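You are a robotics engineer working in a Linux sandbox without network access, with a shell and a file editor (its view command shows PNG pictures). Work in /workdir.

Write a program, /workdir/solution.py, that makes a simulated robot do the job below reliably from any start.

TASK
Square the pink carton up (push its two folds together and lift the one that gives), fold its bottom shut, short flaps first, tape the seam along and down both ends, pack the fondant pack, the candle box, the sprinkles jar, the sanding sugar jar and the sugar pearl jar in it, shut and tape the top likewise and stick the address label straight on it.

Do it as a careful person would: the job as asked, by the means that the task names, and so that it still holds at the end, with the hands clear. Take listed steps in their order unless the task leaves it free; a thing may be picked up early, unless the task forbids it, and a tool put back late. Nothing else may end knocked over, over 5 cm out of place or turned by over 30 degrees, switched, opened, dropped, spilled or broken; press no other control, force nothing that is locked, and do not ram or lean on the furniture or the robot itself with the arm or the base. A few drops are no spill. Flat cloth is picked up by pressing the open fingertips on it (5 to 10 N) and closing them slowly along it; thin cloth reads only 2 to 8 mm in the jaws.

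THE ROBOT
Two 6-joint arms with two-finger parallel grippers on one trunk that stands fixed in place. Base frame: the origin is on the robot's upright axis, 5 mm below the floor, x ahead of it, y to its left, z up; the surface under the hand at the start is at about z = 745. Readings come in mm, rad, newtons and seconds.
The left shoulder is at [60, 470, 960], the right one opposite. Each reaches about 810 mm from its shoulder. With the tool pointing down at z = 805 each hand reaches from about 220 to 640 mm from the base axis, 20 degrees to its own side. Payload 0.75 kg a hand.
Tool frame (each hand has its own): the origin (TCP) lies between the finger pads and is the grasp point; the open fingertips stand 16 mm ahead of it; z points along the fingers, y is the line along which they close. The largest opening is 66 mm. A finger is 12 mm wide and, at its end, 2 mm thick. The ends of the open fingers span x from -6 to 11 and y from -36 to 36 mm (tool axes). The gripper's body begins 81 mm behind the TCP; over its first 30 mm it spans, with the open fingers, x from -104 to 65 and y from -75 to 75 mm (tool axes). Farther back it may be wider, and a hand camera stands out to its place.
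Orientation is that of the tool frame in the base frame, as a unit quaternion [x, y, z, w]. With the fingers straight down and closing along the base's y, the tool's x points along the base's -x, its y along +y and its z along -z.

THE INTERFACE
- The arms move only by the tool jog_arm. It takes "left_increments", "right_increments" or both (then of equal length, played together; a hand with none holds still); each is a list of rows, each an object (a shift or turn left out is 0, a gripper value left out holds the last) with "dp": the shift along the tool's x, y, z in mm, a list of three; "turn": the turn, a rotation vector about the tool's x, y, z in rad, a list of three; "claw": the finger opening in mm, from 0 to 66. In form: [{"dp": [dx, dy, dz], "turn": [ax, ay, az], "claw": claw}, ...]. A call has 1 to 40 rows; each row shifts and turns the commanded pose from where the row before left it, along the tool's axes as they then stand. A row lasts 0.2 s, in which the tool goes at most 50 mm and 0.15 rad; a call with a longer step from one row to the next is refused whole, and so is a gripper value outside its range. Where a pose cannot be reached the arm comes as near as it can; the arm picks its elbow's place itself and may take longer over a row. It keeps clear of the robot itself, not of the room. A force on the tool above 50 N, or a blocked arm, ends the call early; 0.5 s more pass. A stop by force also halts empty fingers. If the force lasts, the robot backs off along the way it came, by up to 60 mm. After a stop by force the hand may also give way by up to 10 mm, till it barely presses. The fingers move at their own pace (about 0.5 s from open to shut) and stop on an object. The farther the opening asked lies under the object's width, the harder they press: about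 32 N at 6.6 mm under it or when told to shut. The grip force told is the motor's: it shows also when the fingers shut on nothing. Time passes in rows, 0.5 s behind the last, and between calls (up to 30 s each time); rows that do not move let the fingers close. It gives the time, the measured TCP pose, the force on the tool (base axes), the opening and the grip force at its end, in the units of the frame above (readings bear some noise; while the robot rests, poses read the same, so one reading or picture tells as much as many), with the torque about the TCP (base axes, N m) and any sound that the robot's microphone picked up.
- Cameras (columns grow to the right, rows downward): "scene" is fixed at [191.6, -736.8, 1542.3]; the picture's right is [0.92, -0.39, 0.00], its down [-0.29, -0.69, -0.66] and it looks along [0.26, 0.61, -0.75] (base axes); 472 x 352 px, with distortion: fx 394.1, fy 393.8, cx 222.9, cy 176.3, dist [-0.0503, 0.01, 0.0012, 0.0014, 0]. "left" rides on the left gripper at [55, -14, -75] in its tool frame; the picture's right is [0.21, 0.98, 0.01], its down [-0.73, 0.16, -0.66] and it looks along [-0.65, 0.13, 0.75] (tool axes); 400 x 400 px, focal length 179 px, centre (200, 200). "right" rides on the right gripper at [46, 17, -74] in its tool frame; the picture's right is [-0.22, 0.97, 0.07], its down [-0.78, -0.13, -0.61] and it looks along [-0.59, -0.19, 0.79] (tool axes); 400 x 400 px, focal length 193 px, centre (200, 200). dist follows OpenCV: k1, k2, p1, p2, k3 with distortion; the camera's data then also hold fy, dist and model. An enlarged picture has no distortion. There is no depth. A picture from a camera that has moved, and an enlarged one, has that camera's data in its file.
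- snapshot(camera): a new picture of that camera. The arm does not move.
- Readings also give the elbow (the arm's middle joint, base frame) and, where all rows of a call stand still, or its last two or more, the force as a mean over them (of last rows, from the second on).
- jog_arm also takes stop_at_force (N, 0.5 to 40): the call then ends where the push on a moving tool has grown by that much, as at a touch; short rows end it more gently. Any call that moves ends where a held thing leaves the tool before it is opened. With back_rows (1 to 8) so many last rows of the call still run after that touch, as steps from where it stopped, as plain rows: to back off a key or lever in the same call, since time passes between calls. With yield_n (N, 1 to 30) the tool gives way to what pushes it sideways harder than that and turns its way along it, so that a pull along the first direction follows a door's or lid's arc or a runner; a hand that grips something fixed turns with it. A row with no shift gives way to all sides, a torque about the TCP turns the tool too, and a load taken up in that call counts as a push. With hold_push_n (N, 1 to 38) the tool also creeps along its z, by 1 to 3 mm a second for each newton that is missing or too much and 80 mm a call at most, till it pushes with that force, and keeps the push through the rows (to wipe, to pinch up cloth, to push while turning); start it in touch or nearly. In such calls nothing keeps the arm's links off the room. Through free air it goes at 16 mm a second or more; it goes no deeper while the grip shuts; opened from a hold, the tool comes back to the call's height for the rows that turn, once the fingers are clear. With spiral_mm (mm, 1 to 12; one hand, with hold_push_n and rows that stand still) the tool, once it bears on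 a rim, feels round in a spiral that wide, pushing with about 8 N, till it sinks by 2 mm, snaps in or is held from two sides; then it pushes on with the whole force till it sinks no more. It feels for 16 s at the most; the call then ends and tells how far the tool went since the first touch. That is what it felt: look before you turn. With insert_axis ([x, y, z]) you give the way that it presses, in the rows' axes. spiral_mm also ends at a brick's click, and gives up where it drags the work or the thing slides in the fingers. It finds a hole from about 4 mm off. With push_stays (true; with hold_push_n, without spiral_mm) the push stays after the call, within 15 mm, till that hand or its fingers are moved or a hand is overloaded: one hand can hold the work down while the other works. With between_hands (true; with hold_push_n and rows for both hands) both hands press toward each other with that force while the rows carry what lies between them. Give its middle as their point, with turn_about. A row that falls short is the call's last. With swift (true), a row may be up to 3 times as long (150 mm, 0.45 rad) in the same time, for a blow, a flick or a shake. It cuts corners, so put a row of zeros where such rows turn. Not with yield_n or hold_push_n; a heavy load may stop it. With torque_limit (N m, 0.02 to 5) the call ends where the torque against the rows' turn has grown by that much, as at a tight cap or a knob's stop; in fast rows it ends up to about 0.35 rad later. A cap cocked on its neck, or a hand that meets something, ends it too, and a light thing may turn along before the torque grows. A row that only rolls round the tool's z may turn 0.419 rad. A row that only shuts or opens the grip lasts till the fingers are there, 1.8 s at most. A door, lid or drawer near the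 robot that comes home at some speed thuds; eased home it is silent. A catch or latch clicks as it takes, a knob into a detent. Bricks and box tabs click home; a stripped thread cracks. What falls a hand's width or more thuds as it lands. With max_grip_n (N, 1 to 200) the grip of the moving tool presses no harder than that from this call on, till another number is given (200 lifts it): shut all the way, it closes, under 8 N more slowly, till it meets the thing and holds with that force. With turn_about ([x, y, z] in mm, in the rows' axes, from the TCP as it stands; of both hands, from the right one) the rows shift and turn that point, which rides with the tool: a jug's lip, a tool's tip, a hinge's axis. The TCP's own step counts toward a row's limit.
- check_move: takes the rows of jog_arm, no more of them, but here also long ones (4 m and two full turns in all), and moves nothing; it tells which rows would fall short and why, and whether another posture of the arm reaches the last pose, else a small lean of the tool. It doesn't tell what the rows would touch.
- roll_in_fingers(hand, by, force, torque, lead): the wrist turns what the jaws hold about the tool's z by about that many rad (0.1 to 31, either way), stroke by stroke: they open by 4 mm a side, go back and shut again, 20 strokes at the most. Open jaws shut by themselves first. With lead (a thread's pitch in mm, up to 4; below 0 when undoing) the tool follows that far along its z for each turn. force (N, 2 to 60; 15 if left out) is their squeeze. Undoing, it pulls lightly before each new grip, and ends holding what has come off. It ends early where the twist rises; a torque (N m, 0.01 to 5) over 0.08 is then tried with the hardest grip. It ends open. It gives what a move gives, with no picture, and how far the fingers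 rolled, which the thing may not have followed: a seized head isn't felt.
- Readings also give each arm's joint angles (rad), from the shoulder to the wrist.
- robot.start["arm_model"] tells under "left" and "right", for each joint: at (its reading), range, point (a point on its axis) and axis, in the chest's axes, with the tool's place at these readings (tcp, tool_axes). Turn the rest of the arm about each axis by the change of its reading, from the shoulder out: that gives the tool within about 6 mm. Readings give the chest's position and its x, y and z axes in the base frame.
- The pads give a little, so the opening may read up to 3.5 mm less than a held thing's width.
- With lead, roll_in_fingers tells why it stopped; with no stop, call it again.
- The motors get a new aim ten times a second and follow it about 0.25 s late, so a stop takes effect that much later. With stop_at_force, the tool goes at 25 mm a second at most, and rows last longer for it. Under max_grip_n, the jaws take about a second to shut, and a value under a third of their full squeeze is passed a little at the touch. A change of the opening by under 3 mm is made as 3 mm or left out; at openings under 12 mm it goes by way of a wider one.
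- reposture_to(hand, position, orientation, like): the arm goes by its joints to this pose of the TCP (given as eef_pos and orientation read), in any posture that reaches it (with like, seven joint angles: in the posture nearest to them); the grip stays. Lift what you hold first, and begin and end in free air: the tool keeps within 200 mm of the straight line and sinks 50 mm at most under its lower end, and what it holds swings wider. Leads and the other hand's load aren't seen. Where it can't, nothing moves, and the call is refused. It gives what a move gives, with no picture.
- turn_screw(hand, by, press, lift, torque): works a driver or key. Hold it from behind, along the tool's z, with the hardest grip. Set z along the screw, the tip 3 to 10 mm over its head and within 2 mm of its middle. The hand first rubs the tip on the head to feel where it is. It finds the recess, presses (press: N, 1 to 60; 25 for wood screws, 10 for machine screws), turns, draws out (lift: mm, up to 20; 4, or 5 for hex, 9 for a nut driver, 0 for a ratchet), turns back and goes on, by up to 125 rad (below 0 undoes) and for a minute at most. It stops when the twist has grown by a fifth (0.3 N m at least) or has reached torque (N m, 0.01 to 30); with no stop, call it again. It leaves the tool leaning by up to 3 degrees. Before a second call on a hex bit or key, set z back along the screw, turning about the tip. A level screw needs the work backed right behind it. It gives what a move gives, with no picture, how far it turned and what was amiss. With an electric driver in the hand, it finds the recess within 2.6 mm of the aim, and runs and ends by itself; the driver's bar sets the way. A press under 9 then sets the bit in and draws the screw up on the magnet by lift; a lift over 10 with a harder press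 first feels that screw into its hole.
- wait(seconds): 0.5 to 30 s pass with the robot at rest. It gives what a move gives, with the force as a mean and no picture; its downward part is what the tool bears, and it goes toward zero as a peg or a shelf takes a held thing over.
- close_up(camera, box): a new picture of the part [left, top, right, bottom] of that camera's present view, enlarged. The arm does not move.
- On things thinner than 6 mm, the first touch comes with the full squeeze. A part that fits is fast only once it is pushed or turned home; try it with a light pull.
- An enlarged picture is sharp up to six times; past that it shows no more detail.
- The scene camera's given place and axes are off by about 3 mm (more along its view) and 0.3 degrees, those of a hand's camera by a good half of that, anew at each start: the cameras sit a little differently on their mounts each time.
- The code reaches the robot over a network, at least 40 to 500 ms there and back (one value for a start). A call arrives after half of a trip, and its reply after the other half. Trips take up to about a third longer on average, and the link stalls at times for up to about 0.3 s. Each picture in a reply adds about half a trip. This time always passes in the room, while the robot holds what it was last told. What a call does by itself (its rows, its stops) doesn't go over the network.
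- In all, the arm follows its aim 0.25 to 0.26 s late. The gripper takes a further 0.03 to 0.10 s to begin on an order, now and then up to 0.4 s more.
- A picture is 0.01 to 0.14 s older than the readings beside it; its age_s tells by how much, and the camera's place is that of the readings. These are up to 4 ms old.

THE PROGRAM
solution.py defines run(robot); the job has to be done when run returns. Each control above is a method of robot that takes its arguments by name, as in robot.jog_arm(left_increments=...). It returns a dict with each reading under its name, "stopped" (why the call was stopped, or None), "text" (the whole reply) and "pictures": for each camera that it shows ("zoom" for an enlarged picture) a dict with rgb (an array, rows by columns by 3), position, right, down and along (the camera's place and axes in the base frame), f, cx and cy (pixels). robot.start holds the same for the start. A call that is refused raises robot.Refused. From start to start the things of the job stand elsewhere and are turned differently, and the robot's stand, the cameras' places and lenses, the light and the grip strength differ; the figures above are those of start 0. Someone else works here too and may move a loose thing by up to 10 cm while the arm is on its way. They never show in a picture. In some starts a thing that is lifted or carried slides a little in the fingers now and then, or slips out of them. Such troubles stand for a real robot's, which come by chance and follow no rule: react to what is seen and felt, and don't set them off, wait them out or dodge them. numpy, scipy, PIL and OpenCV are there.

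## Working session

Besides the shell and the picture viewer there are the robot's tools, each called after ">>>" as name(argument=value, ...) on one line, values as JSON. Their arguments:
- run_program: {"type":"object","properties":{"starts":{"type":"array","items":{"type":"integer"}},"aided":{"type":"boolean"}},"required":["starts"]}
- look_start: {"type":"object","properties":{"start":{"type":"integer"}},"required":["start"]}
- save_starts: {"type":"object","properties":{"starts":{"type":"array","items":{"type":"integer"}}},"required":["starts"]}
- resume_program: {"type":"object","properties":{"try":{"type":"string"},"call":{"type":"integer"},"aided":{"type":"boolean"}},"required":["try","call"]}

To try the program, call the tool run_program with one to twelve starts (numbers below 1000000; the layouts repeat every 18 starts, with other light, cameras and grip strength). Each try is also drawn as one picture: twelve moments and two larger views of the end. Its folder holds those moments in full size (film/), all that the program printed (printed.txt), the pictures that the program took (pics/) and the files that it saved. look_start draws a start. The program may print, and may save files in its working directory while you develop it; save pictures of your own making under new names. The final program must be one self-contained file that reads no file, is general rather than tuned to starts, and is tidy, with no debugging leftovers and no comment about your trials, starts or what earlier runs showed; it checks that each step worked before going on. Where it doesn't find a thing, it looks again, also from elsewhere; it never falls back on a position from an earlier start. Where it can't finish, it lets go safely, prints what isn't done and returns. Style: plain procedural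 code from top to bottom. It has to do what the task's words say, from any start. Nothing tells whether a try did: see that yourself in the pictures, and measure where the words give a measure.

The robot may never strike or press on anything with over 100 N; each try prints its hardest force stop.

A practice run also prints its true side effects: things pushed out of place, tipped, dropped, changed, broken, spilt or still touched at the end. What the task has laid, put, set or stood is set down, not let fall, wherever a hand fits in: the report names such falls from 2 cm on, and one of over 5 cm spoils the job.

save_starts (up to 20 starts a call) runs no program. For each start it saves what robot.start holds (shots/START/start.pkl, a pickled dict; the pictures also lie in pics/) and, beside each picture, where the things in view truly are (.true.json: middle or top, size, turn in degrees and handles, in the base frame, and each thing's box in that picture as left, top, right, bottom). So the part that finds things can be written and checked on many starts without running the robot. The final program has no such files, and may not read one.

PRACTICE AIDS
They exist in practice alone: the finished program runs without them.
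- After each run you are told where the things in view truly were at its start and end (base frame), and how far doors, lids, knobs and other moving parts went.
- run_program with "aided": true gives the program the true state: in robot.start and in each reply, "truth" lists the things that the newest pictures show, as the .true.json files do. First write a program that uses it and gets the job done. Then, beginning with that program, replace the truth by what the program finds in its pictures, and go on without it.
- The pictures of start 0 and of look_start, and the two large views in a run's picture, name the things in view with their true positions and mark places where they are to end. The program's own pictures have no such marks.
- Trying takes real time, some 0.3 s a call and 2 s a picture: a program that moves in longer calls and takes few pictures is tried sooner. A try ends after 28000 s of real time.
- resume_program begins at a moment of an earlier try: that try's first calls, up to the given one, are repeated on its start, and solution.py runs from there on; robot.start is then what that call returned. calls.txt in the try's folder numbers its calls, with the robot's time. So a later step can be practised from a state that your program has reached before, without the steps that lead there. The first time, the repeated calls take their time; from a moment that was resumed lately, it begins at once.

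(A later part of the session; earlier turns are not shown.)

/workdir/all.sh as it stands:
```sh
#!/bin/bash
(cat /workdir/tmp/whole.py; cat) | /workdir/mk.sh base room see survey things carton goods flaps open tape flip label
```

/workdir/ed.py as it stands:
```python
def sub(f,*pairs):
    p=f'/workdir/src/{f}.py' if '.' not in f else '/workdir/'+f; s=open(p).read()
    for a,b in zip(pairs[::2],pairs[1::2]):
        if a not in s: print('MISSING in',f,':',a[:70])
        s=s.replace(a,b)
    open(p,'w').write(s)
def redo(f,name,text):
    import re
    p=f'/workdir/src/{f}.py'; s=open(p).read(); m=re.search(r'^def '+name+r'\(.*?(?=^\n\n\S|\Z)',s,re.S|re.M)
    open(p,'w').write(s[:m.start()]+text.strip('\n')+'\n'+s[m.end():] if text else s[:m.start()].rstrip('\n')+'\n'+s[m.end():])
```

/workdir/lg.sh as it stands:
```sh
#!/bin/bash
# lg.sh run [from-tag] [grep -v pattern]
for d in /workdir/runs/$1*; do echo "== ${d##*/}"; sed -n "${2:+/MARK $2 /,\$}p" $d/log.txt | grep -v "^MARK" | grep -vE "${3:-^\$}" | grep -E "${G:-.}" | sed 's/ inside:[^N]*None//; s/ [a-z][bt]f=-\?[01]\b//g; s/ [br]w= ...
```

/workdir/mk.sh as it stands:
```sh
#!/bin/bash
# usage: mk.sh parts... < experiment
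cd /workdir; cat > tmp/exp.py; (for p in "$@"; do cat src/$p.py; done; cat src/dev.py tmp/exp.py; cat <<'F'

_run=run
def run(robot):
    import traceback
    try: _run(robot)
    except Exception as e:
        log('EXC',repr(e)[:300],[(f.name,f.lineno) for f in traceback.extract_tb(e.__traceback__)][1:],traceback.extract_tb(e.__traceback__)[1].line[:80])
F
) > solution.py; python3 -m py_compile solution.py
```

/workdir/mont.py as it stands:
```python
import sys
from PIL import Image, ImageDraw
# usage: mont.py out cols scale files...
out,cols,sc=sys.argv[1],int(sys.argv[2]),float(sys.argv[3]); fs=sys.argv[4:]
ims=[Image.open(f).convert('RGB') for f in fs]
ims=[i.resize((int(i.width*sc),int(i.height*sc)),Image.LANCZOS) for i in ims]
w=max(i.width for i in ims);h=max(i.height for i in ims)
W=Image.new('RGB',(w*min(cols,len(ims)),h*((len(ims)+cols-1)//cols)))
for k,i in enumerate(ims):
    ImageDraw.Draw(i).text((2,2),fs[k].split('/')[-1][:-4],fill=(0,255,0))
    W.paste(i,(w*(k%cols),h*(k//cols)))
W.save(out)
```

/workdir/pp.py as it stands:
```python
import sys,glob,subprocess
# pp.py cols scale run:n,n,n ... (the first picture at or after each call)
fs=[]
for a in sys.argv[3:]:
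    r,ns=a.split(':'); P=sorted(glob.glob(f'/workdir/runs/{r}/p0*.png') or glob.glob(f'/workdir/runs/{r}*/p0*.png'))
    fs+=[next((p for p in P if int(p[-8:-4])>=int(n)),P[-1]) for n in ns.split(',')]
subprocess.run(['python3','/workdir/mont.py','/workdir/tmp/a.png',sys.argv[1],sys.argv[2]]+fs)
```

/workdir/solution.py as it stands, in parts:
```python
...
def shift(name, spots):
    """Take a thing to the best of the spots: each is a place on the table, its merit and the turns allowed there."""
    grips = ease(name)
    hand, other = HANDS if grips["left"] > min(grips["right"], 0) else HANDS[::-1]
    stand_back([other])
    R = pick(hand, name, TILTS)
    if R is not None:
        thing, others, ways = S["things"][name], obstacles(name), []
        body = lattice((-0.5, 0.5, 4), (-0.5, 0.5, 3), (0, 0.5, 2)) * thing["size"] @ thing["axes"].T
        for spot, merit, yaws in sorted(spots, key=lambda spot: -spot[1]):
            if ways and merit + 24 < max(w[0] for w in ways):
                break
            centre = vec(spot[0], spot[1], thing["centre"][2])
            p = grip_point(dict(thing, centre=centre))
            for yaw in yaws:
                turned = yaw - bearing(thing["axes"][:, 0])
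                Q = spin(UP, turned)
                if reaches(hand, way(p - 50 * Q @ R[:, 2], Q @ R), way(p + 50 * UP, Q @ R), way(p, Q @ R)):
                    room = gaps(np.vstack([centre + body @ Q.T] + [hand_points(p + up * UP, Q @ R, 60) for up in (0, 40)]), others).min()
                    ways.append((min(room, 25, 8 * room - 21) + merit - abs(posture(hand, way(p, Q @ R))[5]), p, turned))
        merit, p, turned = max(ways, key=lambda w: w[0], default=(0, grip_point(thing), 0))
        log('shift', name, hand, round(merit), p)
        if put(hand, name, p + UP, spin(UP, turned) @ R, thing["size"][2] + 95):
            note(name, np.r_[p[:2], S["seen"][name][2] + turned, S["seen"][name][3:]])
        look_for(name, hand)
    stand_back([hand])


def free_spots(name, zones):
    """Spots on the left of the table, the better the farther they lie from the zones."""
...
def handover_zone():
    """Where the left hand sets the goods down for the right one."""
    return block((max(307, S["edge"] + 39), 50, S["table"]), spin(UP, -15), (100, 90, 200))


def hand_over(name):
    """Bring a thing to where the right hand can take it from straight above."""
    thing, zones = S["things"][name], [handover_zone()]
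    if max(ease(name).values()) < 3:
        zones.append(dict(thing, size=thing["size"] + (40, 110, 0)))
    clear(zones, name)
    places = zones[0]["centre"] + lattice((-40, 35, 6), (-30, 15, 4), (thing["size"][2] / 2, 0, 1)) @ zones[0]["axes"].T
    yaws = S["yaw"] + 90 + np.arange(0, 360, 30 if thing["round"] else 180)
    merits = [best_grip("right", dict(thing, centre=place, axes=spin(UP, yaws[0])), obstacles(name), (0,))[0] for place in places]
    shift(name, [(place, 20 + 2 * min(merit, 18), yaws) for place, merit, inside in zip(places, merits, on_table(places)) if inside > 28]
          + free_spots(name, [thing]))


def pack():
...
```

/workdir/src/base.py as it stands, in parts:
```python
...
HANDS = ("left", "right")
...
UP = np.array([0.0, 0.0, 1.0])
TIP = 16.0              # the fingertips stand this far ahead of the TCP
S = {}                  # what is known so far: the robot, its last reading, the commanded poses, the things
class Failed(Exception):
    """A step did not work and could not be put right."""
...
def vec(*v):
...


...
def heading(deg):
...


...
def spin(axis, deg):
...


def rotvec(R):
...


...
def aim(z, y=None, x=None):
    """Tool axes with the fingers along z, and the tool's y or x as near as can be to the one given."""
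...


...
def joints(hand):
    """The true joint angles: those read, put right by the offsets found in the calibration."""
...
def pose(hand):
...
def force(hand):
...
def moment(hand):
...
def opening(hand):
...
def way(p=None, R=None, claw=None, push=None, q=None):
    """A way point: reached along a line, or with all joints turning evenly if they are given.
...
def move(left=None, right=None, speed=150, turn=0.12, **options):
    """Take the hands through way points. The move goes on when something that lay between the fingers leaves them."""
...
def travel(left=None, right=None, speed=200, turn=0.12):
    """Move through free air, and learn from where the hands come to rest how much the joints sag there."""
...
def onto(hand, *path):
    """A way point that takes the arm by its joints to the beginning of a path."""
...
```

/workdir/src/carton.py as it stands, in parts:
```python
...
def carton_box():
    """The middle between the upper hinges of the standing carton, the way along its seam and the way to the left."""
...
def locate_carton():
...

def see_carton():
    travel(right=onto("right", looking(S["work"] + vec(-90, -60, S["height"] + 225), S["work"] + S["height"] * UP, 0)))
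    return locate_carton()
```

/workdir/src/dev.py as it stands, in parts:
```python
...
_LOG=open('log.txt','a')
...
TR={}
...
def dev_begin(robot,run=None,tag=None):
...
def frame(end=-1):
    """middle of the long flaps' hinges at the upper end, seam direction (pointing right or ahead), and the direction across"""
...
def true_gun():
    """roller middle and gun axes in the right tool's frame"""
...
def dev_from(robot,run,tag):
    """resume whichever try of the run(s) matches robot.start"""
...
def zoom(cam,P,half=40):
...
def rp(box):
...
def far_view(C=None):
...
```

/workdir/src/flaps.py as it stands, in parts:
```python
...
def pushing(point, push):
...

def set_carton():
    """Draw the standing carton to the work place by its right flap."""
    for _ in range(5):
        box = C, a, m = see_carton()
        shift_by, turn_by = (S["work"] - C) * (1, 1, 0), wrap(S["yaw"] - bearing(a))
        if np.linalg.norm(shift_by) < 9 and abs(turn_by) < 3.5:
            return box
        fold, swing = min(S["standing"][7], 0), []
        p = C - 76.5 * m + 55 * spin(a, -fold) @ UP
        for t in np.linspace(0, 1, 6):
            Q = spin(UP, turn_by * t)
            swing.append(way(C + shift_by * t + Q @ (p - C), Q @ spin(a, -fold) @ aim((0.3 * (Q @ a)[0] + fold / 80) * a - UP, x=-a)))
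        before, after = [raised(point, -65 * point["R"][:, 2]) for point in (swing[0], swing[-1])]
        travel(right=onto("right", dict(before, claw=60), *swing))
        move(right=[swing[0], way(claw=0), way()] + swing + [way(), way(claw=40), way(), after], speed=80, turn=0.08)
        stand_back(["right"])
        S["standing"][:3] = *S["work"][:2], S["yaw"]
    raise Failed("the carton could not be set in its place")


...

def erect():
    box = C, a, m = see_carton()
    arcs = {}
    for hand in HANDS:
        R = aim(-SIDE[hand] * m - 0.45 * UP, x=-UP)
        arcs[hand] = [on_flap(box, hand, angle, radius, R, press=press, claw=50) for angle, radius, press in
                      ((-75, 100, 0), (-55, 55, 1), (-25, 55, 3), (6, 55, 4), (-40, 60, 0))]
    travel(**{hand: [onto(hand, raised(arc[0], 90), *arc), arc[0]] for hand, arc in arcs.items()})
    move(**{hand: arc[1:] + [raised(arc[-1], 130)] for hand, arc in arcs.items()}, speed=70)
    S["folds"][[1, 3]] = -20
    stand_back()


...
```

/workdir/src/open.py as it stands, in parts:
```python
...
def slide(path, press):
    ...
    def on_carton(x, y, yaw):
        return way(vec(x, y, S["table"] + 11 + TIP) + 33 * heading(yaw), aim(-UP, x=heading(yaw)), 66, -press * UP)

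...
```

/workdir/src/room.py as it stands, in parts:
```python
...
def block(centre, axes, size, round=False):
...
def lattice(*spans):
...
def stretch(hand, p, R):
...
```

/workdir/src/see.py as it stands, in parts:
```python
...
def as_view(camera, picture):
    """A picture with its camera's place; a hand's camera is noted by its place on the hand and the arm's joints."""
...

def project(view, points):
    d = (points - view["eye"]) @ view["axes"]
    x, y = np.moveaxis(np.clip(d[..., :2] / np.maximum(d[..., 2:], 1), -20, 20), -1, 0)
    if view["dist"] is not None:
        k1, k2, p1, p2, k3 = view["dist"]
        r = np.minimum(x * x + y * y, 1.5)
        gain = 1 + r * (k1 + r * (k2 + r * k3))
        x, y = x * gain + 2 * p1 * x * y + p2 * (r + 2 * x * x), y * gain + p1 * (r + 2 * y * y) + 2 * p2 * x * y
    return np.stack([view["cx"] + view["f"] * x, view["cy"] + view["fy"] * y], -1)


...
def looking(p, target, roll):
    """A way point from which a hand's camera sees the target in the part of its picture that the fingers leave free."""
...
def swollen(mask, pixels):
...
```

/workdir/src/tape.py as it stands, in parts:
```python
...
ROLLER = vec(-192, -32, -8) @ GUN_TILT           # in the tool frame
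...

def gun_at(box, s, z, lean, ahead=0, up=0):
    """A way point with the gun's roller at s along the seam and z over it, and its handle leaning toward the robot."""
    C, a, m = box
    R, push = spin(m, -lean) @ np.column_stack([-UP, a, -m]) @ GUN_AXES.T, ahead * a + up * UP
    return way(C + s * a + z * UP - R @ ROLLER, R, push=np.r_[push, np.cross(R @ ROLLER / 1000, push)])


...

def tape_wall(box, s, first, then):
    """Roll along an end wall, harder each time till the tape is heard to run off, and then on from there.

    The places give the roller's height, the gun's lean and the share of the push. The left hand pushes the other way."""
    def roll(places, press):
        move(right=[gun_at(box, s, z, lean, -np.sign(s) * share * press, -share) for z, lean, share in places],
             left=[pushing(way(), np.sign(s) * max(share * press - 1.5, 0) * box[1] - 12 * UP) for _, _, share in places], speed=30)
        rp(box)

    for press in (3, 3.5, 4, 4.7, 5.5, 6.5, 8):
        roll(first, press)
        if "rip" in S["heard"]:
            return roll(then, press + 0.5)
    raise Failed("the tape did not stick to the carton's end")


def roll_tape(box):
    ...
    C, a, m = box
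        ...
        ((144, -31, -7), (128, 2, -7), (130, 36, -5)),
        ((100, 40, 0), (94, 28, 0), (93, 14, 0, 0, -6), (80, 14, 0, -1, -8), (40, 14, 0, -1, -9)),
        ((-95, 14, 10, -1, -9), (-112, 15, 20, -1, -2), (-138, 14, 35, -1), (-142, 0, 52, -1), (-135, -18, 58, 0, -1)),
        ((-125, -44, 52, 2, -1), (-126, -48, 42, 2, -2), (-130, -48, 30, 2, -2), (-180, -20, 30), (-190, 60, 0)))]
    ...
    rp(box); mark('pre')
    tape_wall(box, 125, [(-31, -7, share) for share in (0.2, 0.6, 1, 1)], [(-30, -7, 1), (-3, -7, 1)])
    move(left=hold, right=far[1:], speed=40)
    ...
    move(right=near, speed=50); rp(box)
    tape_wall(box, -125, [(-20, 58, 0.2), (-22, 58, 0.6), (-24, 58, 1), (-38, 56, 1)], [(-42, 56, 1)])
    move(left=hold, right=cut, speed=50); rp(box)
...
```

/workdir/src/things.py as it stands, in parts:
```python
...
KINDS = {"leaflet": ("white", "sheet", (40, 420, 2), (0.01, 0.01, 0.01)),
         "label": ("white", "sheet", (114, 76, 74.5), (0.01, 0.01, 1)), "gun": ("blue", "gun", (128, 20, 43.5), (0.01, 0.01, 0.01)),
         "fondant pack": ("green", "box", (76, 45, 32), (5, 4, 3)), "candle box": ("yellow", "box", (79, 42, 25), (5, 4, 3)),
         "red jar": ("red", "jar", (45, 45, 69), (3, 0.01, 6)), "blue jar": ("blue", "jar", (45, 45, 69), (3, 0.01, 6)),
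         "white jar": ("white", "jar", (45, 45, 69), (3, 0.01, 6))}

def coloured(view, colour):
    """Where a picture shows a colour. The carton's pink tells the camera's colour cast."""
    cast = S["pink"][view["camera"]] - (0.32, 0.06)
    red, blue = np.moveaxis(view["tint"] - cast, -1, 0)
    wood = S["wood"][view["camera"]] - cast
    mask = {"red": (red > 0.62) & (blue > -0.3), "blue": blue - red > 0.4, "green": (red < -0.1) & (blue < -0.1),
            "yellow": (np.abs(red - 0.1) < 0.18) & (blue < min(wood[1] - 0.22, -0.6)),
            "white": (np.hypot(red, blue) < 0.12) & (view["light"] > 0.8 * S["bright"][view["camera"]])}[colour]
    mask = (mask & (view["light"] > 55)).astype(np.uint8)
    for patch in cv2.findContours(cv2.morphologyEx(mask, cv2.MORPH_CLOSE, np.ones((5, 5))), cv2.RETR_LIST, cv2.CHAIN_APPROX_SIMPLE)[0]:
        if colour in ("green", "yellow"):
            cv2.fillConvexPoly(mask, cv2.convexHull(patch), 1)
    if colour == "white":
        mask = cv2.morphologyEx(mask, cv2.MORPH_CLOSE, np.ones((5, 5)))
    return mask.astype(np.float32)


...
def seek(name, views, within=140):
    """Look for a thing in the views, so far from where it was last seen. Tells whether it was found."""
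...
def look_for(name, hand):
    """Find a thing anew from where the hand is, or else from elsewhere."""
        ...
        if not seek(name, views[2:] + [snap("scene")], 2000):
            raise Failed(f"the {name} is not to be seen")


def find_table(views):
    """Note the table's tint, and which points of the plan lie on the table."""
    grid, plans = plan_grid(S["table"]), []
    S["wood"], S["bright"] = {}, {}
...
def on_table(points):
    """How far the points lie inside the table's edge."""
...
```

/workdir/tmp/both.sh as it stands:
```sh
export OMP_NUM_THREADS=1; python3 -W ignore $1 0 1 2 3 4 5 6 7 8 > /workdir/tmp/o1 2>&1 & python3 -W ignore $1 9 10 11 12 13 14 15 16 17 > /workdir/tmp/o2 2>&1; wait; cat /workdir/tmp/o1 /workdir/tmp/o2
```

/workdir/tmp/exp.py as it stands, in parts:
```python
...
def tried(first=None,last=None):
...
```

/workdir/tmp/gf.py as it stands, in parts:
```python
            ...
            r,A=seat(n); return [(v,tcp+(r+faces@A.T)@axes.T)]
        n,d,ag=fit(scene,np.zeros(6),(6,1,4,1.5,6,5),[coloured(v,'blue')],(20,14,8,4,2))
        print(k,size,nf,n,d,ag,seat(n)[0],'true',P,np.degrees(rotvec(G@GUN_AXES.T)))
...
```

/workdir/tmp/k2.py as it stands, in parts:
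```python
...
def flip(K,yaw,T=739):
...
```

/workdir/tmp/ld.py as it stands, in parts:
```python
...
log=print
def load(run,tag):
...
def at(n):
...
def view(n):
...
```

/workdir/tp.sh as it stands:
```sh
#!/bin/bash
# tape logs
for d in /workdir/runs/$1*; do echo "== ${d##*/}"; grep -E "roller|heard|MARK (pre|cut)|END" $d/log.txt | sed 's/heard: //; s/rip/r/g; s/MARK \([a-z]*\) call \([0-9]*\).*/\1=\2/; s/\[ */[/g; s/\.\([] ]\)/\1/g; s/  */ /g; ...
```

View /workdir/tmp/a.png

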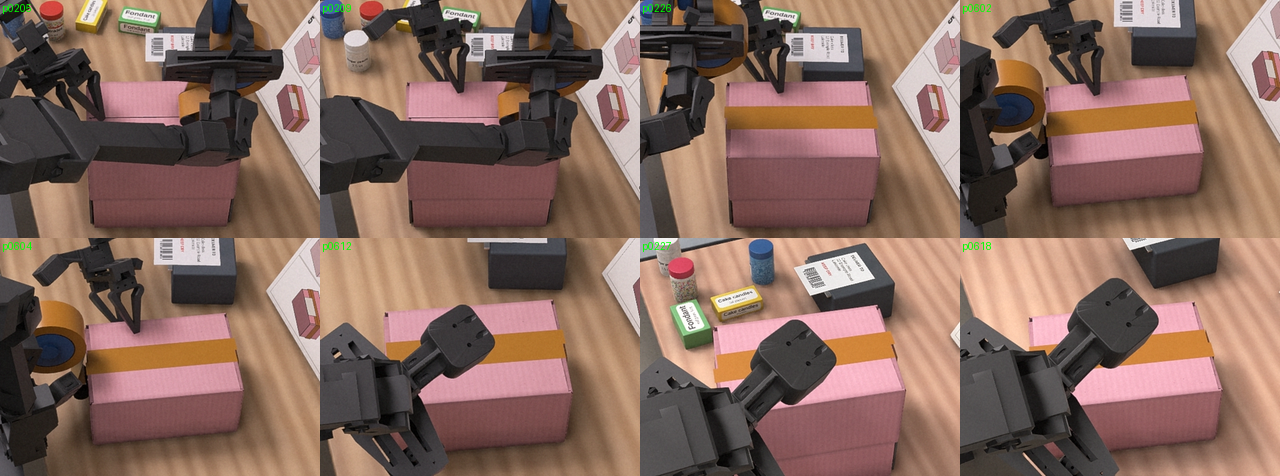

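```bash
cd /workdir && cat > tmp/t.py <<'E'
exec(open('/workdir/tmp/ld.py').read())
for run,a0,b0 in (('116_start4',210,224),('116_start4',592,604),('116_start0',213,219),('116_start5',218,224)):
    load(run,'anchor'); print(run); C,a,m=carton_box()
    for n in range(a0,b0):
        if REC[n][1]!='jog_arm': continue
        at(n); st=REC[n+1][4]; d=st['aim']['right']+st['lead']['right']-joints('right')
        at(n+1); P,G=true_gun()
        print(n,(1000*d).astype(int),(1000*st['push']['right']).astype(int),'Mz %.2f'%(pose('right')[1][:,2]@moment('right')),'F',(np.array([a,m,UP])@force('right')).round(),opening('right'),S['reading']['right_grip_force'],np.degrees(rotvec(G@np.diag([-1.,1,-1]))),S['reading'].get('heard'))
E
python3 -W ignore tmp/t.py
```

```text
116_start4
210 [  6 -10   0   9  16 -17] [ 3  0  0  0  0 13] Mz 0.40 F [2. 2. 2.] 21.7 32.9 [ -0.6 -20.6   0.9] None
211 [  7 -16  -4   5   1  -8] [ 0  1  1  0 -3 13] Mz 0.40 F [2. 2. 2.] 21.7 32.9 [ -0.7 -20.7   1.1] None
213 [-18 -16 -11  12   6  -8] [-23   1   0   5  -7 -24] Mz 0.53 F [-5. -1.  2.] 22.4 33.2 [ -1.  -20.8   4.3] None
215 [-21  -9 -11  12  13 -14] [-26   1   0   6  -8 -30] Mz 0.60 F [-6. -1.  1.] 22.8 32.7 [ -1.2 -20.6   5.4] None
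217 [-19 -12 -10  15  13 -17] [-30   1   0   7  -9 -36] Mz 0.57 F [-6. -2.  2.] 22.8 32.9 [ -1.4 -20.4   6.5] None
219 [-21 -16  -9  14   2 -14] [-36   1  -1   9 -10 -45] Mz 0.72 F [-5.  1.  2.] 23.1 32.9 [ -1.7 -20.    7.5] None
221 [-24 -17 -11  12   5 -16] [-42   1  -1  10 -11 -55] Mz 0.81 F [-7. -1.  1.] 23.4 33.0 [ -1.9 -19.5   8.2] rip
223 [-26 -15  -4  12   6 -32] [-46   1  -1  11 -12 -61] Mz 1.04 F [-3.  2.  3.] 23.8 33.2 [ -1.2 -18.8   9.6] None
116_start4
592 [  8  -7 -11   6  14 -15] [ 3  0  0 -1 -1 13] Mz 0.41 F [-1. -4.  3.] 21.7 33.1 [ -1.3 -17.6   0.3] None
593 [  5   1 -18   6  21 -22] [ 0  1  1  0 -3 13] Mz 0.41 F [-1. -4.  3.] 21.7 33.1 [ -1.3 -17.6   0.3] None
595 [-16  -5 -19  12  13 -19] [-21   0  -1   7  -5 -24] Mz 0.63 F [-7. -4.  4.] 22.8 33.2 [ -1.2 -17.4   5.3] None
597 [-17  -2 -22  10  18 -19] [-24   0  -2   9  -6 -30] Mz 0.57 F [-7. -4.  3.] 22.8 32.8 [ -0.7 -16.6   6.2] None
599 [-24  -9 -22   3   8 -17] [-28   0  -2  10  -6 -36] Mz 0.73 F [-7. -4.  5.] 22.8 33.5 [ -1.  -17.1   6.3] None
601 [-19  -4 -19  15  17 -20] [-33   0  -3  12  -7 -45] Mz 0.64 F [-7. -3.  3.] 23.4 32.3 [ -1.2 -17.1   7.5] rip
603 [-21  -9 -20  15  11 -31] [-37   0  -3  13  -7 -51] Mz 0.99 F [-8. -3.  4.] 23.4 33.8 [ -2.  -17.    8.2] snap, rip
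116_start0
213 [  4   0  -2   8  24 -24] [ 3  0  0  0  0 13] Mz 0.40 F [1. 1. 3.] 21.8 31.8 [  0.4 -18.7   0. ] None
214 [  5   3  -3  10  25 -23] [ 0  1  1  0 -3 13] Mz 0.40 F [1. 1. 3.] 21.8 31.8 [  0.4 -18.7   0. ] None
216 [-27  -5 -11   7   9 -25] [-21   1   0   5  -7 -24] Mz 0.85 F [-5. -1.  2.] 22.1 32.3 [ -0.3 -18.7   3. ] rip
218 [-25   0  -5  15  18 -36] [-25   1   0   7  -8 -30] Mz 0.93 F [-4.  1.  3.] 22.4 31.7 [ -0.4 -18.4   4.2] None
116_start5
218 [  6   0  -6  10  19 -23] [ 3  0  0  0  0 13] Mz 0.46 F [1. 0. 2.] 21.7 32.6 [  0.8 -20.2  -1. ] None
219 [  6   0  -4   9  15 -25] [ 0  1  1  0 -3 13] Mz 0.46 F [1. 0. 2.] 21.7 32.6 [  0.8 -20.2  -1. ] None
221 [-25  -6 -19  20   5 -32] [-22   1   0   6  -7 -24] Mz 0.84 F [-9. -3.  1.] 21.9 33.0 [ -0.7 -20.6   1.9] rip
223 [-26  -9 -16  23   1 -41] [-26   1   0   7  -8 -30] Mz 1.15 F [-8. -2.  1.] 22.1 33.7 [ -0.7 -20.5   2.5] None
```

```bash
cd /workdir && python3 - <<'E'
from ed import *
redo('tape','tape_wall','''
def tape_wall(box, s, lean, heights):
    """Roll along an end wall in short steps, while the left hand pushes the other way.

    The gun twists in the fingers, so the wrist turns on till it bears enough or the tape is heard to run off."""
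    def roll(z, share, twist):
        point = gun_at(box, s, z, lean, -3 * np.sign(s) * share, -share)
        point["push"][3:] += np.sign(s) * twist * box[2]
        move(right=point, left=pushing(way(), 2.5 * np.sign(s) * share * box[1] - 12 * UP), speed=30)
        _LOG.write('tw %.2f w %.1f ' % (twist, opening('right'))); rp(box)
        return "rip" in S["heard"], 1.0 + np.sign(s) * moment("right") @ pose("right")[1][:, 2]

    twist, pieces = 0, roll(heights[0], 0.4, 0)[0]
    for z in heights:
        ran, lack = roll(z, 1, twist)
        while not ran and lack > 0.04 and twist < 2.5:
            twist += lack + 0.06
            ran, lack = roll(z, 1, twist)
        pieces += ran
    if not pieces:
        raise Failed("the tape did not stick to the carton's end")
''')
sub('tape','way(C + s * a + z * UP - R @ ROLLER, R','way(C + s * a - 5 * m + z * UP - R @ ROLLER, R',
'tape_wall(box, 125, [(-31, -7, share) for share in (0.2, 0.6, 1, 1)], [(-30, -7, 1), (-3, -7, 1)])','tape_wall(box, 125, -7, (-33, -24, -16, -8, -2))',
'tape_wall(box, -125, [(-20, 58, 0.2), (-22, 58, 0.6), (-24, 58, 1), (-38, 56, 1)], [(-42, 56, 1)])','tape_wall(box, -125, 57, (-15, -23, -31, -38, -44))',
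'(-135, -18, 58, 0, -1)','(-135, -14, 58, 0, -1)')
sub('open','''        return way(vec(x, y, S["table"] + 11 + TIP) + 33 * heading(yaw), aim(-UP, x=heading(yaw)), 66, -press * UP)''',
'''        R = aim(0.45 * heading(yaw) - UP, x=heading(yaw))
        return way(vec(x, y, S["table"] + 13) + 33 * heading(yaw) - TIP * R[:, 2], R, 66, -press * UP)''')
redo('things','coloured','''
def coloured(view, colour):
    """Where a picture shows a colour, with the white print on a pack. The carton's pink tells the camera's colour cast."""
    cast = S["pink"][view["camera"]] - (0.32, 0.06)
    red, blue = np.moveaxis(view["tint"] - cast, -1, 0)
    wood = S["wood"][view["camera"]] - cast
    masks = {"red": (red > 0.62) & (blue > -0.3), "blue": blue - red > 0.4, "green": (red < -0.1) & (blue < -0.1),
             "yellow": (np.abs(red - 0.1) < 0.18) & (blue < min(wood[1] - 0.22, -0.6)),
             "white": (np.hypot(red, blue) < 0.12) & (view["light"] > 0.8 * S["bright"][view["camera"]])}
    mask, white = np.uint8(masks[colour] & (view["light"] > 55)), closed(masks["white"])
    if colour in ("green", "yellow"):
        count, labels = cv2.connectedComponents(white)
        within = np.bincount(labels.ravel(), hulls(mask).ravel(), count) / np.bincount(labels.ravel())
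        mask = hulls(mask | swollen(white & (within[labels] > 0.2), 2 if view["camera"] in HANDS else 1))
    return np.float32(white if colour == "white" else mask)
''')
sub('things','''def coloured(view''','''def closed(mask):
    return cv2.morphologyEx(np.uint8(mask), cv2.MORPH_CLOSE, np.ones((5, 5)))


def hulls(mask):
    filled = mask.copy()
    for patch in cv2.findContours(closed(mask), cv2.RETR_LIST, cv2.CHAIN_APPROX_SIMPLE)[0]:
        cv2.fillConvexPoly(filled, cv2.convexHull(patch), 1)
    return filled


def coloured(view''')
sub('goods','thing["size"][2] + 95)','thing["size"][2] + (175 if "height" in S else 95))',
'''    shift(name, [(place, 20 + 2 * min(merit, 18), yaws) for place, merit, inside in zip(places, merits, on_table(places)) if inside > 28]
          + free_spots(name, [thing]))''','''    shift(name, [(place, 2 * min(merit, 18) + 0.4 * min(inside, 60), yaws) for place, merit, inside in zip(places, merits, on_table(places))
                 if inside > 28 and stretch("right", place + thing["size"][2] / 2 * UP, aim(-UP, x=heading(0))) < 584] + free_spots(name, [thing]))''',
'''            box = C, a, m = see_carton()
            S["carton blocks"]''','''            box = C, a, m = set_carton(18)
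            S["carton blocks"]''')
sub('flaps','''def set_carton():
    """Draw the standing carton to the work place by its right flap."""
    for _ in range(5):''','''def set_carton(within=9):
    """Draw the standing carton to the work place by its right flap."""
    for attempt in range(6):''','if np.linalg.norm(shift_by) < 9 and abs(turn_by) < 3.5:','if max(np.linalg.norm(shift_by), 2.6 * abs(turn_by)) < within + 1.5 * attempt:',
'''def erect():
    box = C, a, m = see_carton()''','''def erect():
    """Stand the long top flaps up again."""
    box = C, a, m = set_carton(12)''')
E
./all.sh <<'E'
def run(robot):
    dev_from(robot,'116_start4','tshut'); tried('ttape','ttape')
    far_view(); C,a,m=frame(); travel(right=onto('right',looking(C-170*a-40*m+150*UP,C-113*a-25*UP,0))); zoom('right',C-113*a-25*UP,80)
E
cat > tmp/t.py <<'E'
exec(open('/workdir/tmp/ld.py').read())
import re
for k in (0,1,3,4,5):
    load(f'116_start{k}','survey'); out=[]
    for l in open(D+'/log.txt'):
        m=re.match(r'\[(\d+)\] seen (candle box|fondant pack)',l)
        if m:
            n=int(m[1]); vs=[view(n-1),view(n)]; t=TR[m[2]]; S['seen'][m[2]][:2]=t['centre'][:2]; log=lambda *a:out.append(str(a[3].round().astype(int))+a[4][4:]); seek(m[2],vs)
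    print(k,*out)
E
python3 -W ignore tmp/t.py
```

```text
0 [2 2 0].49 [3 1 0].49 [ 4  2 -1].77 [2 1 0].48 [ 1  2 -1].46 [ 2  2 -1].50 [2 0 1].48 [ 2  1 -1].47 [ 2  1 -1].43 [2 2 0].41 [3 6 0].40 [ 3  2 -1].42 [ 3  1 -1].43 [2 1 0].42
1 [-1  0  0].76 [ 0 -2  1].73 [ 0 -2  1].65 [ 0 -2  1].64 [0 1 1].68 [-2 -1  0].42 [-1  0  2].17 [0 1 1].75
3 [0 0 0].79 [1 0 1].56 [0 0 1].56 [0 0 0].77 [0 0 0].47 [0 0 1].67 [0 0 0].63 [0 0 1].64 [0 1 0].65 [0 0 1].65 [0 1 0].63 [0 0 1].63 [0 0 0].64
4 [ 0  0 -1].66 [-1  0 -1].84 [-1 -1  0].85 [ 0 -1  0].79 [-1 -1  1].79 [-1 -2  0].73 [ 13 -19 -35].17 [ 13 -23 -39].17 [ 2  1 -3].45 [-1 -2  0].46
5 [ 3 -2 -1].74 [ 1 -3  0].52 [ 3 -4  0].72 [ 3 -3  0].77 [-3 -2  0].42 [ 3 -3 -2].44 [-3 29 56].15 [ 2 -2  1].26 [-3 -1 -2].42
```

>>> resume_program(try="116_start4", call=558, aided=true)

```text
start 4: the program ran to its end; ended at 1296 s after 85 calls; force stops 0; side effects: none; picture: runs/117_start4/film.png
truly, at the start (base frame, mm): pink carton middle [414.0, -182.0, 746.0], turned -79.0 degrees; fondant pack middle [299.0, 8.0, 760.0], turned -133.0 degrees; pink carton inside top [370.0, -191.0, 822.0], turned -79.0 degrees; candle box middle [408.0, 293.0, 756.0], turned 60.0 degrees; sprinkles jar middle [382.0, 165.0, 778.0], turned 32.0 degrees; sanding sugar jar middle [376.0, 80.0, 778.0], turned 94.0 degrees; sugar pearl jar middle [280.0, 188.0, 778.0], turned -14.0 degrees; address label middle [525.0, 90.0, 819.0], turned -105.0 degrees; pink carton left wall middle [407.0, -148.0, 752.0], turned to 2.0 degrees (shut 90.0, open 0.0); label feeder middle [551.0, 83.0, 781.0], turned -105.0 degrees; pink carton front bottom flap middle [327.0, -199.0, 746.0], turned to 0.0 degrees (shut 90.0, open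 0.0); pink carton left bottom flap middle [324.0, -164.0, 752.0], turned to 0.0 degrees (shut 90.0, open 0.0); pink carton back wall middle [443.0, -329.0, 755.0], turned to 178.0 degrees (shut 90.0, open 0.0); pink carton left top flap middle [490.0, -131.0, 752.0], turned to 0.0 degrees (shut 90.0, open 0.0); pink carton front top flap middle [501.0, -165.0, 746.0], turned to 0.0 degrees (shut 90.0, open 0.0); pink carton back bottom flap middle [356.0, -346.0, 755.0], turned to 0.0 degrees (shut 90.0, open 0.0)
truly, at the end (base frame, mm): pink carton middle [398.0, -231.0, 796.0], turned 173.0 degrees; fondant pack middle [405.0, -161.0, 763.0], turned 82.0 degrees; candle box middle [405.0, -158.0, 791.0], turned 82.0 degrees; sprinkles jar middle [468.0, -193.0, 785.0], turned -142.0 degrees; sanding sugar jar middle [478.0, -123.0, 785.0], turned 146.0 degrees; sugar pearl jar middle [349.0, -145.0, 785.0], turned 24.0 degrees; address label middle [525.0, 90.0, 819.0], turned -105.0 degrees; pink carton right top flap middle [336.0, -147.0, 843.0], turned to 90.0 degrees (shut 90.0, open 0.0); pink carton right wall middle [298.0, -142.0, 796.0], turned to 91.5 degrees (shut 90.0, open 0.0); pink carton front top flap middle [403.0, -193.0, 847.0], turned to 90.2 degrees (shut 90.0, open 0.0); pink carton back top flap middle [416.0, -117.0, 847.0], turned to 90.3 degrees (shut 90.0, open 0.0); pink carton back wall middle [420.0, -79.0, 796.0], turned to 88.5 degrees (shut 90.0, open 0.0); pink carton left top flap middle [483.0, -162.0, 843.0], turned to 90.0 degrees (shut 90.0, open 0.0); pink carton front bottom flap middle [403.0, -193.0, 746.0], turned to 90.0 degrees (shut 90.0, open 0.0); label feeder middle [551.0, 83.0, 781.0], turned -105.0 degrees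; pink carton left wall middle [520.0, -168.0, 796.0], turned to 91.5 degrees (shut 90.0, open 0.0)
truly, parts that move: pink carton left wall turns from 90 (shut) to 0 (open) degrees: 2 at the start, 2 to 135 on the way, 91.5 at the end; pink carton front bottom flap turns from 90 (shut) to 0 (open) degrees: 0 at the start, -1.5 to 90.4 on the way, 90 at the end; pink carton left bottom flap turns from 90 (shut) to 0 (open) degrees: 0 at the start, -0.3 to 104.1 on the way, 89.7 at the end; pink carton back wall turns from 90 (shut) to 0 (open) degrees: 178 at the start, 45 to 178 on the way, 88.5 at the end; pink carton left top flap turns from 90 (shut) to 0 (open) degrees: 0 at the start, -92.7 to 108.1 on the way, 90 at the end; pink carton front top flap turns from 90 (shut) to 0 (open) degrees: 0 at the start, -102.1 to 90.3 on the way, 90.2 at the end; pink carton back bottom flap turns from 90 (shut) to 0 (open) degrees: 0 at the start, -5.2 to 90.4 on the way, 90 at the end; pink carton back top flap turns from 90 (shut) to 0 (open) degrees: 0 at the start, -110.8 to 90.3 on the way, 90.3 at the end
```

```bash
cd /workdir && ./tp.sh 117 | sed 's/ skew[^[]*/ /'; Z=$(grep zoom runs/117*/log.txt | awk '{print $2}' | paste -sd,); python3 pp.py 2 1 117:$Z; grep -h "seen \(candle\|fond\)" runs/116_start[145]/log.txt | cut -c1-100 | awk '{for(i=1;i<=NF;i++) if($i=="sc" && $(i+1)<0.3) print}'
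```

```text
== 117_start4
Mz -0.01 mv [1 -0] R [141.8 -4.5 -31.5] lean -8.3 
pre=571
Mz -0.33 mv [1 -0] R [128.2 -4.8 -39.2] lean -6.7 
Mz -0.76 mv [0 -0] R [126.5 -3.5 -38.7] lean -7.2 
Mz -0.86 mv [0 -0] R [128.4 -4 -39.2] lean -6.7 [576] r
Mz -0.78 mv [0 -0] R [127.3 -1 -33.7] lean -7.2 
Mz -0.90 mv [0 -0] R [128 -0.3 -34.6] lean -7.3 [580] r
Mz -0.69 mv [0 -0] R [126.8 -0.1 -27.6] lean -7.3 
Mz -0.95 mv [0 -0] R [127.8 3.5 -28.5] lean -7.3 
Mz -0.96 mv [0 -0] R [127.8 3.5 -28.5] lean -7.3 
Mz -0.90 mv [0 -0] R [127.9 4.4 -21.5] lean -7.3 
Mz -1.02 mv [0 -0] R [126.3 3.6 -21.4] lean -7.5 
Mz -0.94 mv [0 -0] R [127.8 2.9 -17.5] lean -7.4 
Mz -1.03 mv [0 -0] R [127.3 5.6 -17.3] lean -7.5 
Mz 0.08 mv [0 -0] R [131.7 10.7 30.5] lean -5.1 
Mz 0.28 mv [0 -0] R [45.8 11.2 17.1] lean 0.9 [601] r, r
Mz 0.24 mv [0 -0] R [44 9.3 17.1] lean 0.7 
Mz 0.42 mv [0 -0] R [-132.4 5.4 -14.9] lean 57.1 [607] r, r, r
Mz 0.55 mv [0 -0] R [-127.7 10.4 -18.6] lean 54.1 
Mz 0.82 mv [0 -0] R [-128.3 10.8 -25.1] lean 52.2 
Mz 0.95 mv [0 -0] R [-127.4 11.8 -26.1] lean 51.9 
Mz 0.94 mv [0 -0] R [-127.9 11.9 -25.6] lean 52.0 
Mz 0.97 mv [0 -0] R [-127.9 11.9 -25.6] lean 52.0 
Mz 0.97 mv [0 -0] R [-127.5 12.6 -32.2] lean 52.2 [620] r
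Mz 0.93 mv [0 -0] R [-128.2 14 -39.8] lean 52.3 
Mz 1.01 mv [0 -0] R [-128.1 14.1 -40.7] lean 52.0 [624] r
Mz 0.99 mv [0 -0] R [-129 13.8 -48.6] lean 51.7 
Mz 1.01 mv [0 -0] R [-128.4 14 -55 ] lean 51.6 
Mz 0.00 mv [0 -0] R [-191.9 14.4 64.6] lean -0.6 [630] snap
cut=632
END ok
[365] seen candle box [269.  65.  76.] err [-0.8 -0.2  2.1] sc 0.17 [0.3 0.5] [31 16]
[356] seen candle box [282.  41.  39.] err [ 13.1 -18.7 -34.7] sc 0.17 [0.5 0.6] [17 24]
[366] seen candle box [283.  37.  35.] err [ 13.5 -23.4 -39.3] sc 0.17 [0.5 0.5] [ 9 21]
[357] seen candle box [290.  86. -48.] err [-2.5 29.  55.9] sc 0.15 [1.8 2.5] [4 0]
[367] seen candle box [295.  55.  77.] err [ 2.1 -1.7  1.4] sc 0.26 [0.2 0.2] [45  0]
```

View /workdir/tmp/a.png

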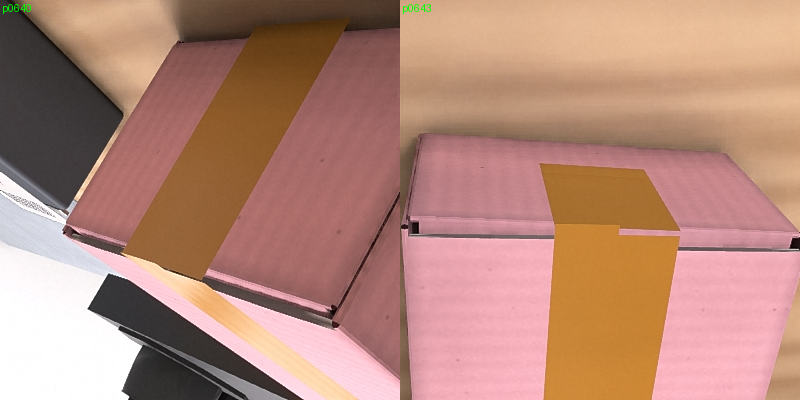

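```bash
cd /workdir && cat > tmp/t.py <<'E'
exec(open('/workdir/tmp/ld.py').read())
ims=[]
for k,n in ((1,364),(4,355),(5,356),(0,0)):
    load(f'116_start{k}','splay')
    if not n: n=[int(l[1:l.index(']')]) for l in open(D+'/log.txt') if 'seen candle' in l][-4]-1
    v=view(n); im=v['rgb'].copy(); cv2.drawContours(im,cv2.findContours(np.uint8(coloured(v,'yellow')),cv2.RETR_LIST,cv2.CHAIN_APPROX_SIMPLE)[0],-1,(255,0,255),1); ims.append(cv2.resize(im,(300,300)))
cv2.imwrite('/workdir/tmp/a.png',np.hstack(ims)[:,:,::-1])
E
python3 -W ignore tmp/t.py; G="seen|shift|put" W=100 ./lg.sh 116_start0 fondant | head -16
```

```text
== 116_start0
[353] seen candle box [422 147 1] err [2.4 0.9 -0.8] sc 0.47 [0.1 0.1] [90 0]
shift candle box left 66 [301.2 67.1 769.1]
[359] put | l p[300 66 768] e[-1 0 -1] F[0 0 2] w41.5
[362] seen candle box [301 68 74] err [2.2 0.5 -1 ] sc 0.37 [0.2 0.2] [92 0]
[372] seen candle box [301 70 -105] err [1.8 2.4 0.2] sc 0.33 [0.2 0.2] [64 0]
shift candle box left 71 [301.2 67.1 769.1]
[378] put | l p[301 67 769] e[0 1 0] F[0 0 5] w41.5
[381] seen candle box [302 69 -104] err [2.6 1.5 0.3] sc 0.27 [0.2 0.5] [42 0]
[391] seen candle box [302 69 75] err [3.1 1.8 -1 ] sc 0.42 [0.1 0.1] [93 0]
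shift candle box left 74 [301.2 67.1 769.1]
[397] put | l p[301 67 767] e[0 0 -2] F[0 1 2] w41.8
[400] seen candle box [302 67 75] err [2.6 0.6 -0.8] sc 0.37 [0.2 0.2] [91 0]
[409] seen candle box [301 67 76] err [2 0.7 0.3] sc 0.42 [0.1 0.1] [103 3]
[415] put | r p[410 -167 808] e[-1 1 0] F[1 0 4] w41.5
[425] seen red jar [349 211 -90] err [3.2 1.4 0 ] sc 0.77 [0.1 0.1] [226 238]
```

View /workdir/tmp/a.png

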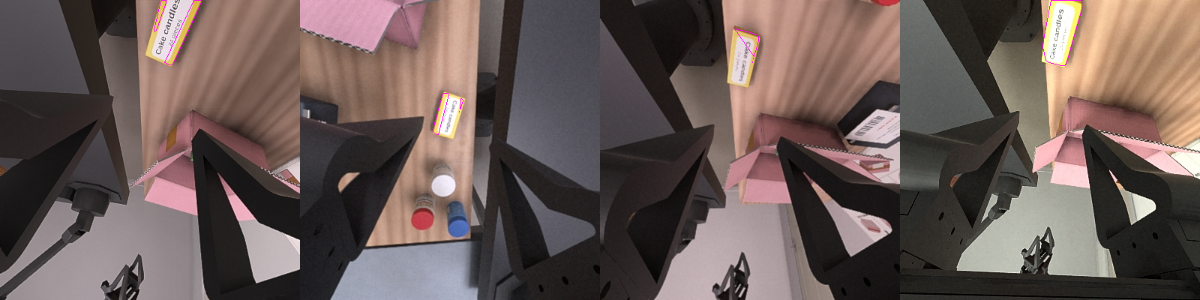

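```bash
cd /workdir && python3 - <<'E'
from ed import *
sub('tape','def gun_at(box, s, z, lean, ahead=0, up=0):','def gun_at(box, s, z, lean, ahead=0, up=0):','way(C + s * a - 5 * m + z * UP - R @ ROLLER, R','way(C + s * a - (3 if s > 120 and z < 10 else 8) * m + z * UP - R @ ROLLER, R',
'(-33, -24, -16, -8, -2)','(-33, -22, -11, 2)','(-15, -23, -31, -38, -44)','(-13, -22, -31, -40)','(-135, -14, 58, 0, -1)','(-135, -13, 58, 0, -1)')
sub('see','''def project(view''','''def enlarged(view, p, half):
    """A new picture of the part of a view that shows what lies within `half` of the point p."""
    size = np.flip(view["light"].shape)
    reach = int(np.clip(half * view["f"] / np.linalg.norm(p - view["eye"]), 35, 150))
    u, v = np.clip(project(view, p), reach, size - reach).astype(int).tolist()
    return as_view(view["camera"], S["robot"].close_up(camera=view["camera"], box=[u - reach, v - reach, u + reach, v + reach])["pictures"]["zoom"])


def project(view''')
sub('things','''            raise Failed(f"the {name} is not to be seen")


def find_table''','''            raise Failed(f"the {name} is not to be seen")
    elif KINDS[name][1] == "box":
        seek(name, [enlarged(views[0], S["things"][name]["centre"], 80)], 40)


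def find_table''')
sub('goods','''S["seen"][name][2] + turned, S["seen"][name][3:]])
        look_for(name, hand)''','''S["seen"][name][2] + turned, S["seen"][name][3:]])
        else:
            look_for(name, hand)''',
'block((max(307, S["edge"] + 39), 50, S["table"]), spin(UP, -15), (100, 90, 200))','block(S["work"] + (-75, 185, 0), spin(UP, -15), (120, 100, 200))',
'lattice((-40, 35, 6), (-30, 15, 4),','lattice((-40, 40, 5), (-30, 15, 4),','0.4 * min(inside, 60)','0.3 * min(inside, 90)','set_carton(18)','set_carton(18, 60)')
sub('flaps','''def set_carton(within=9):
    """Draw the standing carton to the work place by its right flap."""
''','''def set_carton(within=9, aside=0):
    """Draw the standing carton by its right flap to the work place, or so far to the right of it."""
    goal = S["work"] - (0, aside, 0)
''','shift_by, turn_by = (S["work"] - C)','shift_by, turn_by = (goal - C)','''*S["work"][:2], S["yaw"]
    raise''','''*goal[:2], S["yaw"]
    raise''')
redo('carton','see_carton','''
def see_carton():
    top = carton_box()[0]
    travel(right=onto("right", looking(top + (-90, -60, 225), top, 0)))
    return locate_carton()
''')
E
./all.sh <<'E'
def run(robot):
    dev_begin(robot); tried()
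E
cat dry.py dryall.sh
```

```text
"""dry.py layouts : play all steps on an ideal robot with stubbed vision, watching clearances"""
import sys,os,pickle,shutil,traceback,warnings
d=f'/tmp/dry{os.getpid()}'; os.makedirs(d); os.chdir(d)
exec(open('/workdir/solution.py').read())
V=os.environ.get('V')
log=(lambda *a:print('   ',*a) if a[0] in('slide','shift','label','swing') else 0) if V else (lambda *a:0)
rp=restate=tips=rep=peek=mark=tell=gauge=look_for=lambda *a,**k:0
class Fake:
    n=0
    def wait(s,**k): return S['reading']
def match_carton(shape,first,spread,cameras=0): return np.array(first,float),1
_slide=slide
_sb=stand_back
def stand_back(hands=HANDS):
    if sys._getframe(1).f_code.co_name=='set_carton': S['standing'][:3]=*S['work'][:2],S["yaw"]
    _sb(hands)
def survey(): pass
def hand_blocks(p,R,w): return [block(p+R@c,R,s) for c,s in (((0,0,-96),(50,150,30)),((0,0,-150),(70,70,100)),((-85,0,-118),(52,42,44)),((52,0,-85),(26,60,30)),((0,0,-56),(40,w+42,50)),((0,0,-20),(24,w+32,24)),((0,0,3),(14,w+14,24)))]
def play(plan,options):
    st=[f.name for f in traceback.extract_stack()]; where=S['step']+':'+next(n for n in st[::-1] if n not in('play','move','travel','let_go','stand_back'))+('/back' if 'stand_back' in st else '')
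    fr=sys._getframe(); name=None
    while fr:
        if fr.f_code.co_name in('pick','put'): name=fr.f_locals['name']
        fr=fr.f_back
    r=S['reading']=dict(S['reading']); passed={h:[S['command'][h]]+[ordered(h,*s[:2]) for s,_ in rows] for h,rows in plan.items()}
    for i in range(len(next(iter(plan.values())))):
        r['time']+=.2
        for h,rows in plan.items():
            q=rows[i][0][0]-S['offset'][h]; p,R=arm_points(h,q)[2:]
            r[h+'_eef_pos']=p-S['base'][h]; r[h+'_orientation']=Rotation.from_matrix(R).as_quat(); r[h+'_joint angles']=np.insert(q,2,0); Q[h]=arm_points(h,rows[i][0][0])
            if rows[i][1] is not None: r[h+'_gripper_width']=rows[i][1] or (S['things'][name]['size'][1] if name else 20*('gun' in where))
            if abs(q[4])<.12: hit(where,h[0]+' q5',-1)
        P={h:hand_points(*Q[h][2:],opening(h)) for h in HANDS}
        for h in plan:
            pts=np.vstack([P[h],np.linspace(Q[h][0],Q[h][1],6)-35*UP])
            if h=='right' and opening(h)==20 and 'tape' in where: pts=np.vstack([pts,Q[h][2]+(ROLLER+GUN@GUN_AXES.T)@Q[h][3].T])
            for k,b in S['things'].items():
                if k==name or (k in('gun','handle','roller') and 'tape' in where) or (k=='label' and 'take_label' in where): continue
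                hit(where,h[0]+' '+k,gaps(pts,[b]).min()-3)
            hit(where,h[0]+' table',P[h][42:,2].min()-S['table']-3)
            hit(where,h[0]+' platform',gaps(P[h],[block((0,0,783),np.eye(3),(356,1200,100))]).min()-10)
            if 'standing' in S and ('stand_back' in st or 'travel' in st):
                x,y,w=S['standing'][:3]; hit(where,h[0]+' carton',gaps(pts,carton_blocks((vec(x,y,S['table']+S['height']),heading(w),heading(w+90)),{} if 'shut' in where else dict(zip(FLAPS,S['standing'][4:])))).min()+4)
        hit(where,'hands',gaps(P['left'],hand_blocks(*Q['right'][2:],opening('right'))).min()-5)
    r['time']+=1; S['heard']+='rip'
    return None,passed
GUN=np.array([vec(132,27,z)+54*heading(t) for t in range(0,360,20) for z in(-28,28)]+[vec(-60,0,0),vec(232,-33.5,0)])-(232,-33.5,0)
def hit(w,k,g):
    if g<0 and V and V in w+k: print(w,k,round(g),*[(Q[h][2]-S['work']).round() for h in HANDS])
    if g<0 and not(w=='pack:put' and 'carton' in k): H.setdefault(w,{})[k]=min(H.get(w,{}).get(k,0),round(g))
for st in map(int,sys.argv[1:]):
    S.clear(); S.update(pickle.load(open(f'/workdir/tmp/sv{st}.pkl','rb')),robot=Fake()); H={}; Q={h:arm_points(h,joints(h)) for h in HANDS}
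    choose_work_place(175)
    try: steps(None,os.environ.get('L'))
    except Exception as e: print(st,'EXC',repr(e)[:90],[(f.name,f.lineno) for f in traceback.extract_tb(e.__traceback__)][2:6])
    S['work'][0]<415 and print(st,'WORK',S['work'],S['yaw'])
    for w in H:
        for k,g in H[w].items(): print('HIT',w,k,'|',st,g)
shutil.rmtree(d)
sh /workdir/tmp/both.sh /workdir/dry.py | python3 -c "
import sys
H={}
for l in sys.stdin:
    if l.startswith('HIT'): k,v=l[4:].split('|'); H.setdefault(k,[]).append(v.split())
    else: print(l.rstrip()[:220])
for k,v in H.items(): print(k,' '.join(a+':'+b for a,b in v) if len(v)<7 else f'{len(v)}x worst {min(int(b) for a,b in v)}')
"
```

```bash
cd /workdir && python3 - <<'E'
from ed import *
sub('dry.py',"""S['standing'][:3]=*S['work'][:2],S["yaw"]""","""S['standing'][:3]=*sys._getframe(1).f_locals['goal'][:2],S["yaw"]""")
E
sh dryall.sh
```

```text
10 WORK [ 355. -165.  744.] -10.5
pack:pick l label  1:-8
tshut:fold_right_flap l platform  15x worst -20
ttape:roll r platform  16x worst -12
ttape:roll_tape r platform  12x worst -9
label:take_label l platform  1:-1
flip:turn_over r handle  2:-12 9:-4
pack:pick l red jar  3:-7
pack:pick l white jar  7:-7 15:-7
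splay:splay l q5  10:-1
tshut:fold_near_flap l platform  10:-13
tshut:hold_seam l platform  10:-3
ttape:roll l platform  10:-3
ttape:roll_tape l platform  10:-3
ttape:lift_left_hand l platform  10:-3
label:stick_label l platform  10:-8
pack:pick r carton  11:-2
pack:put l blue jar  16:0
pack:pick l platform  17:-2
```

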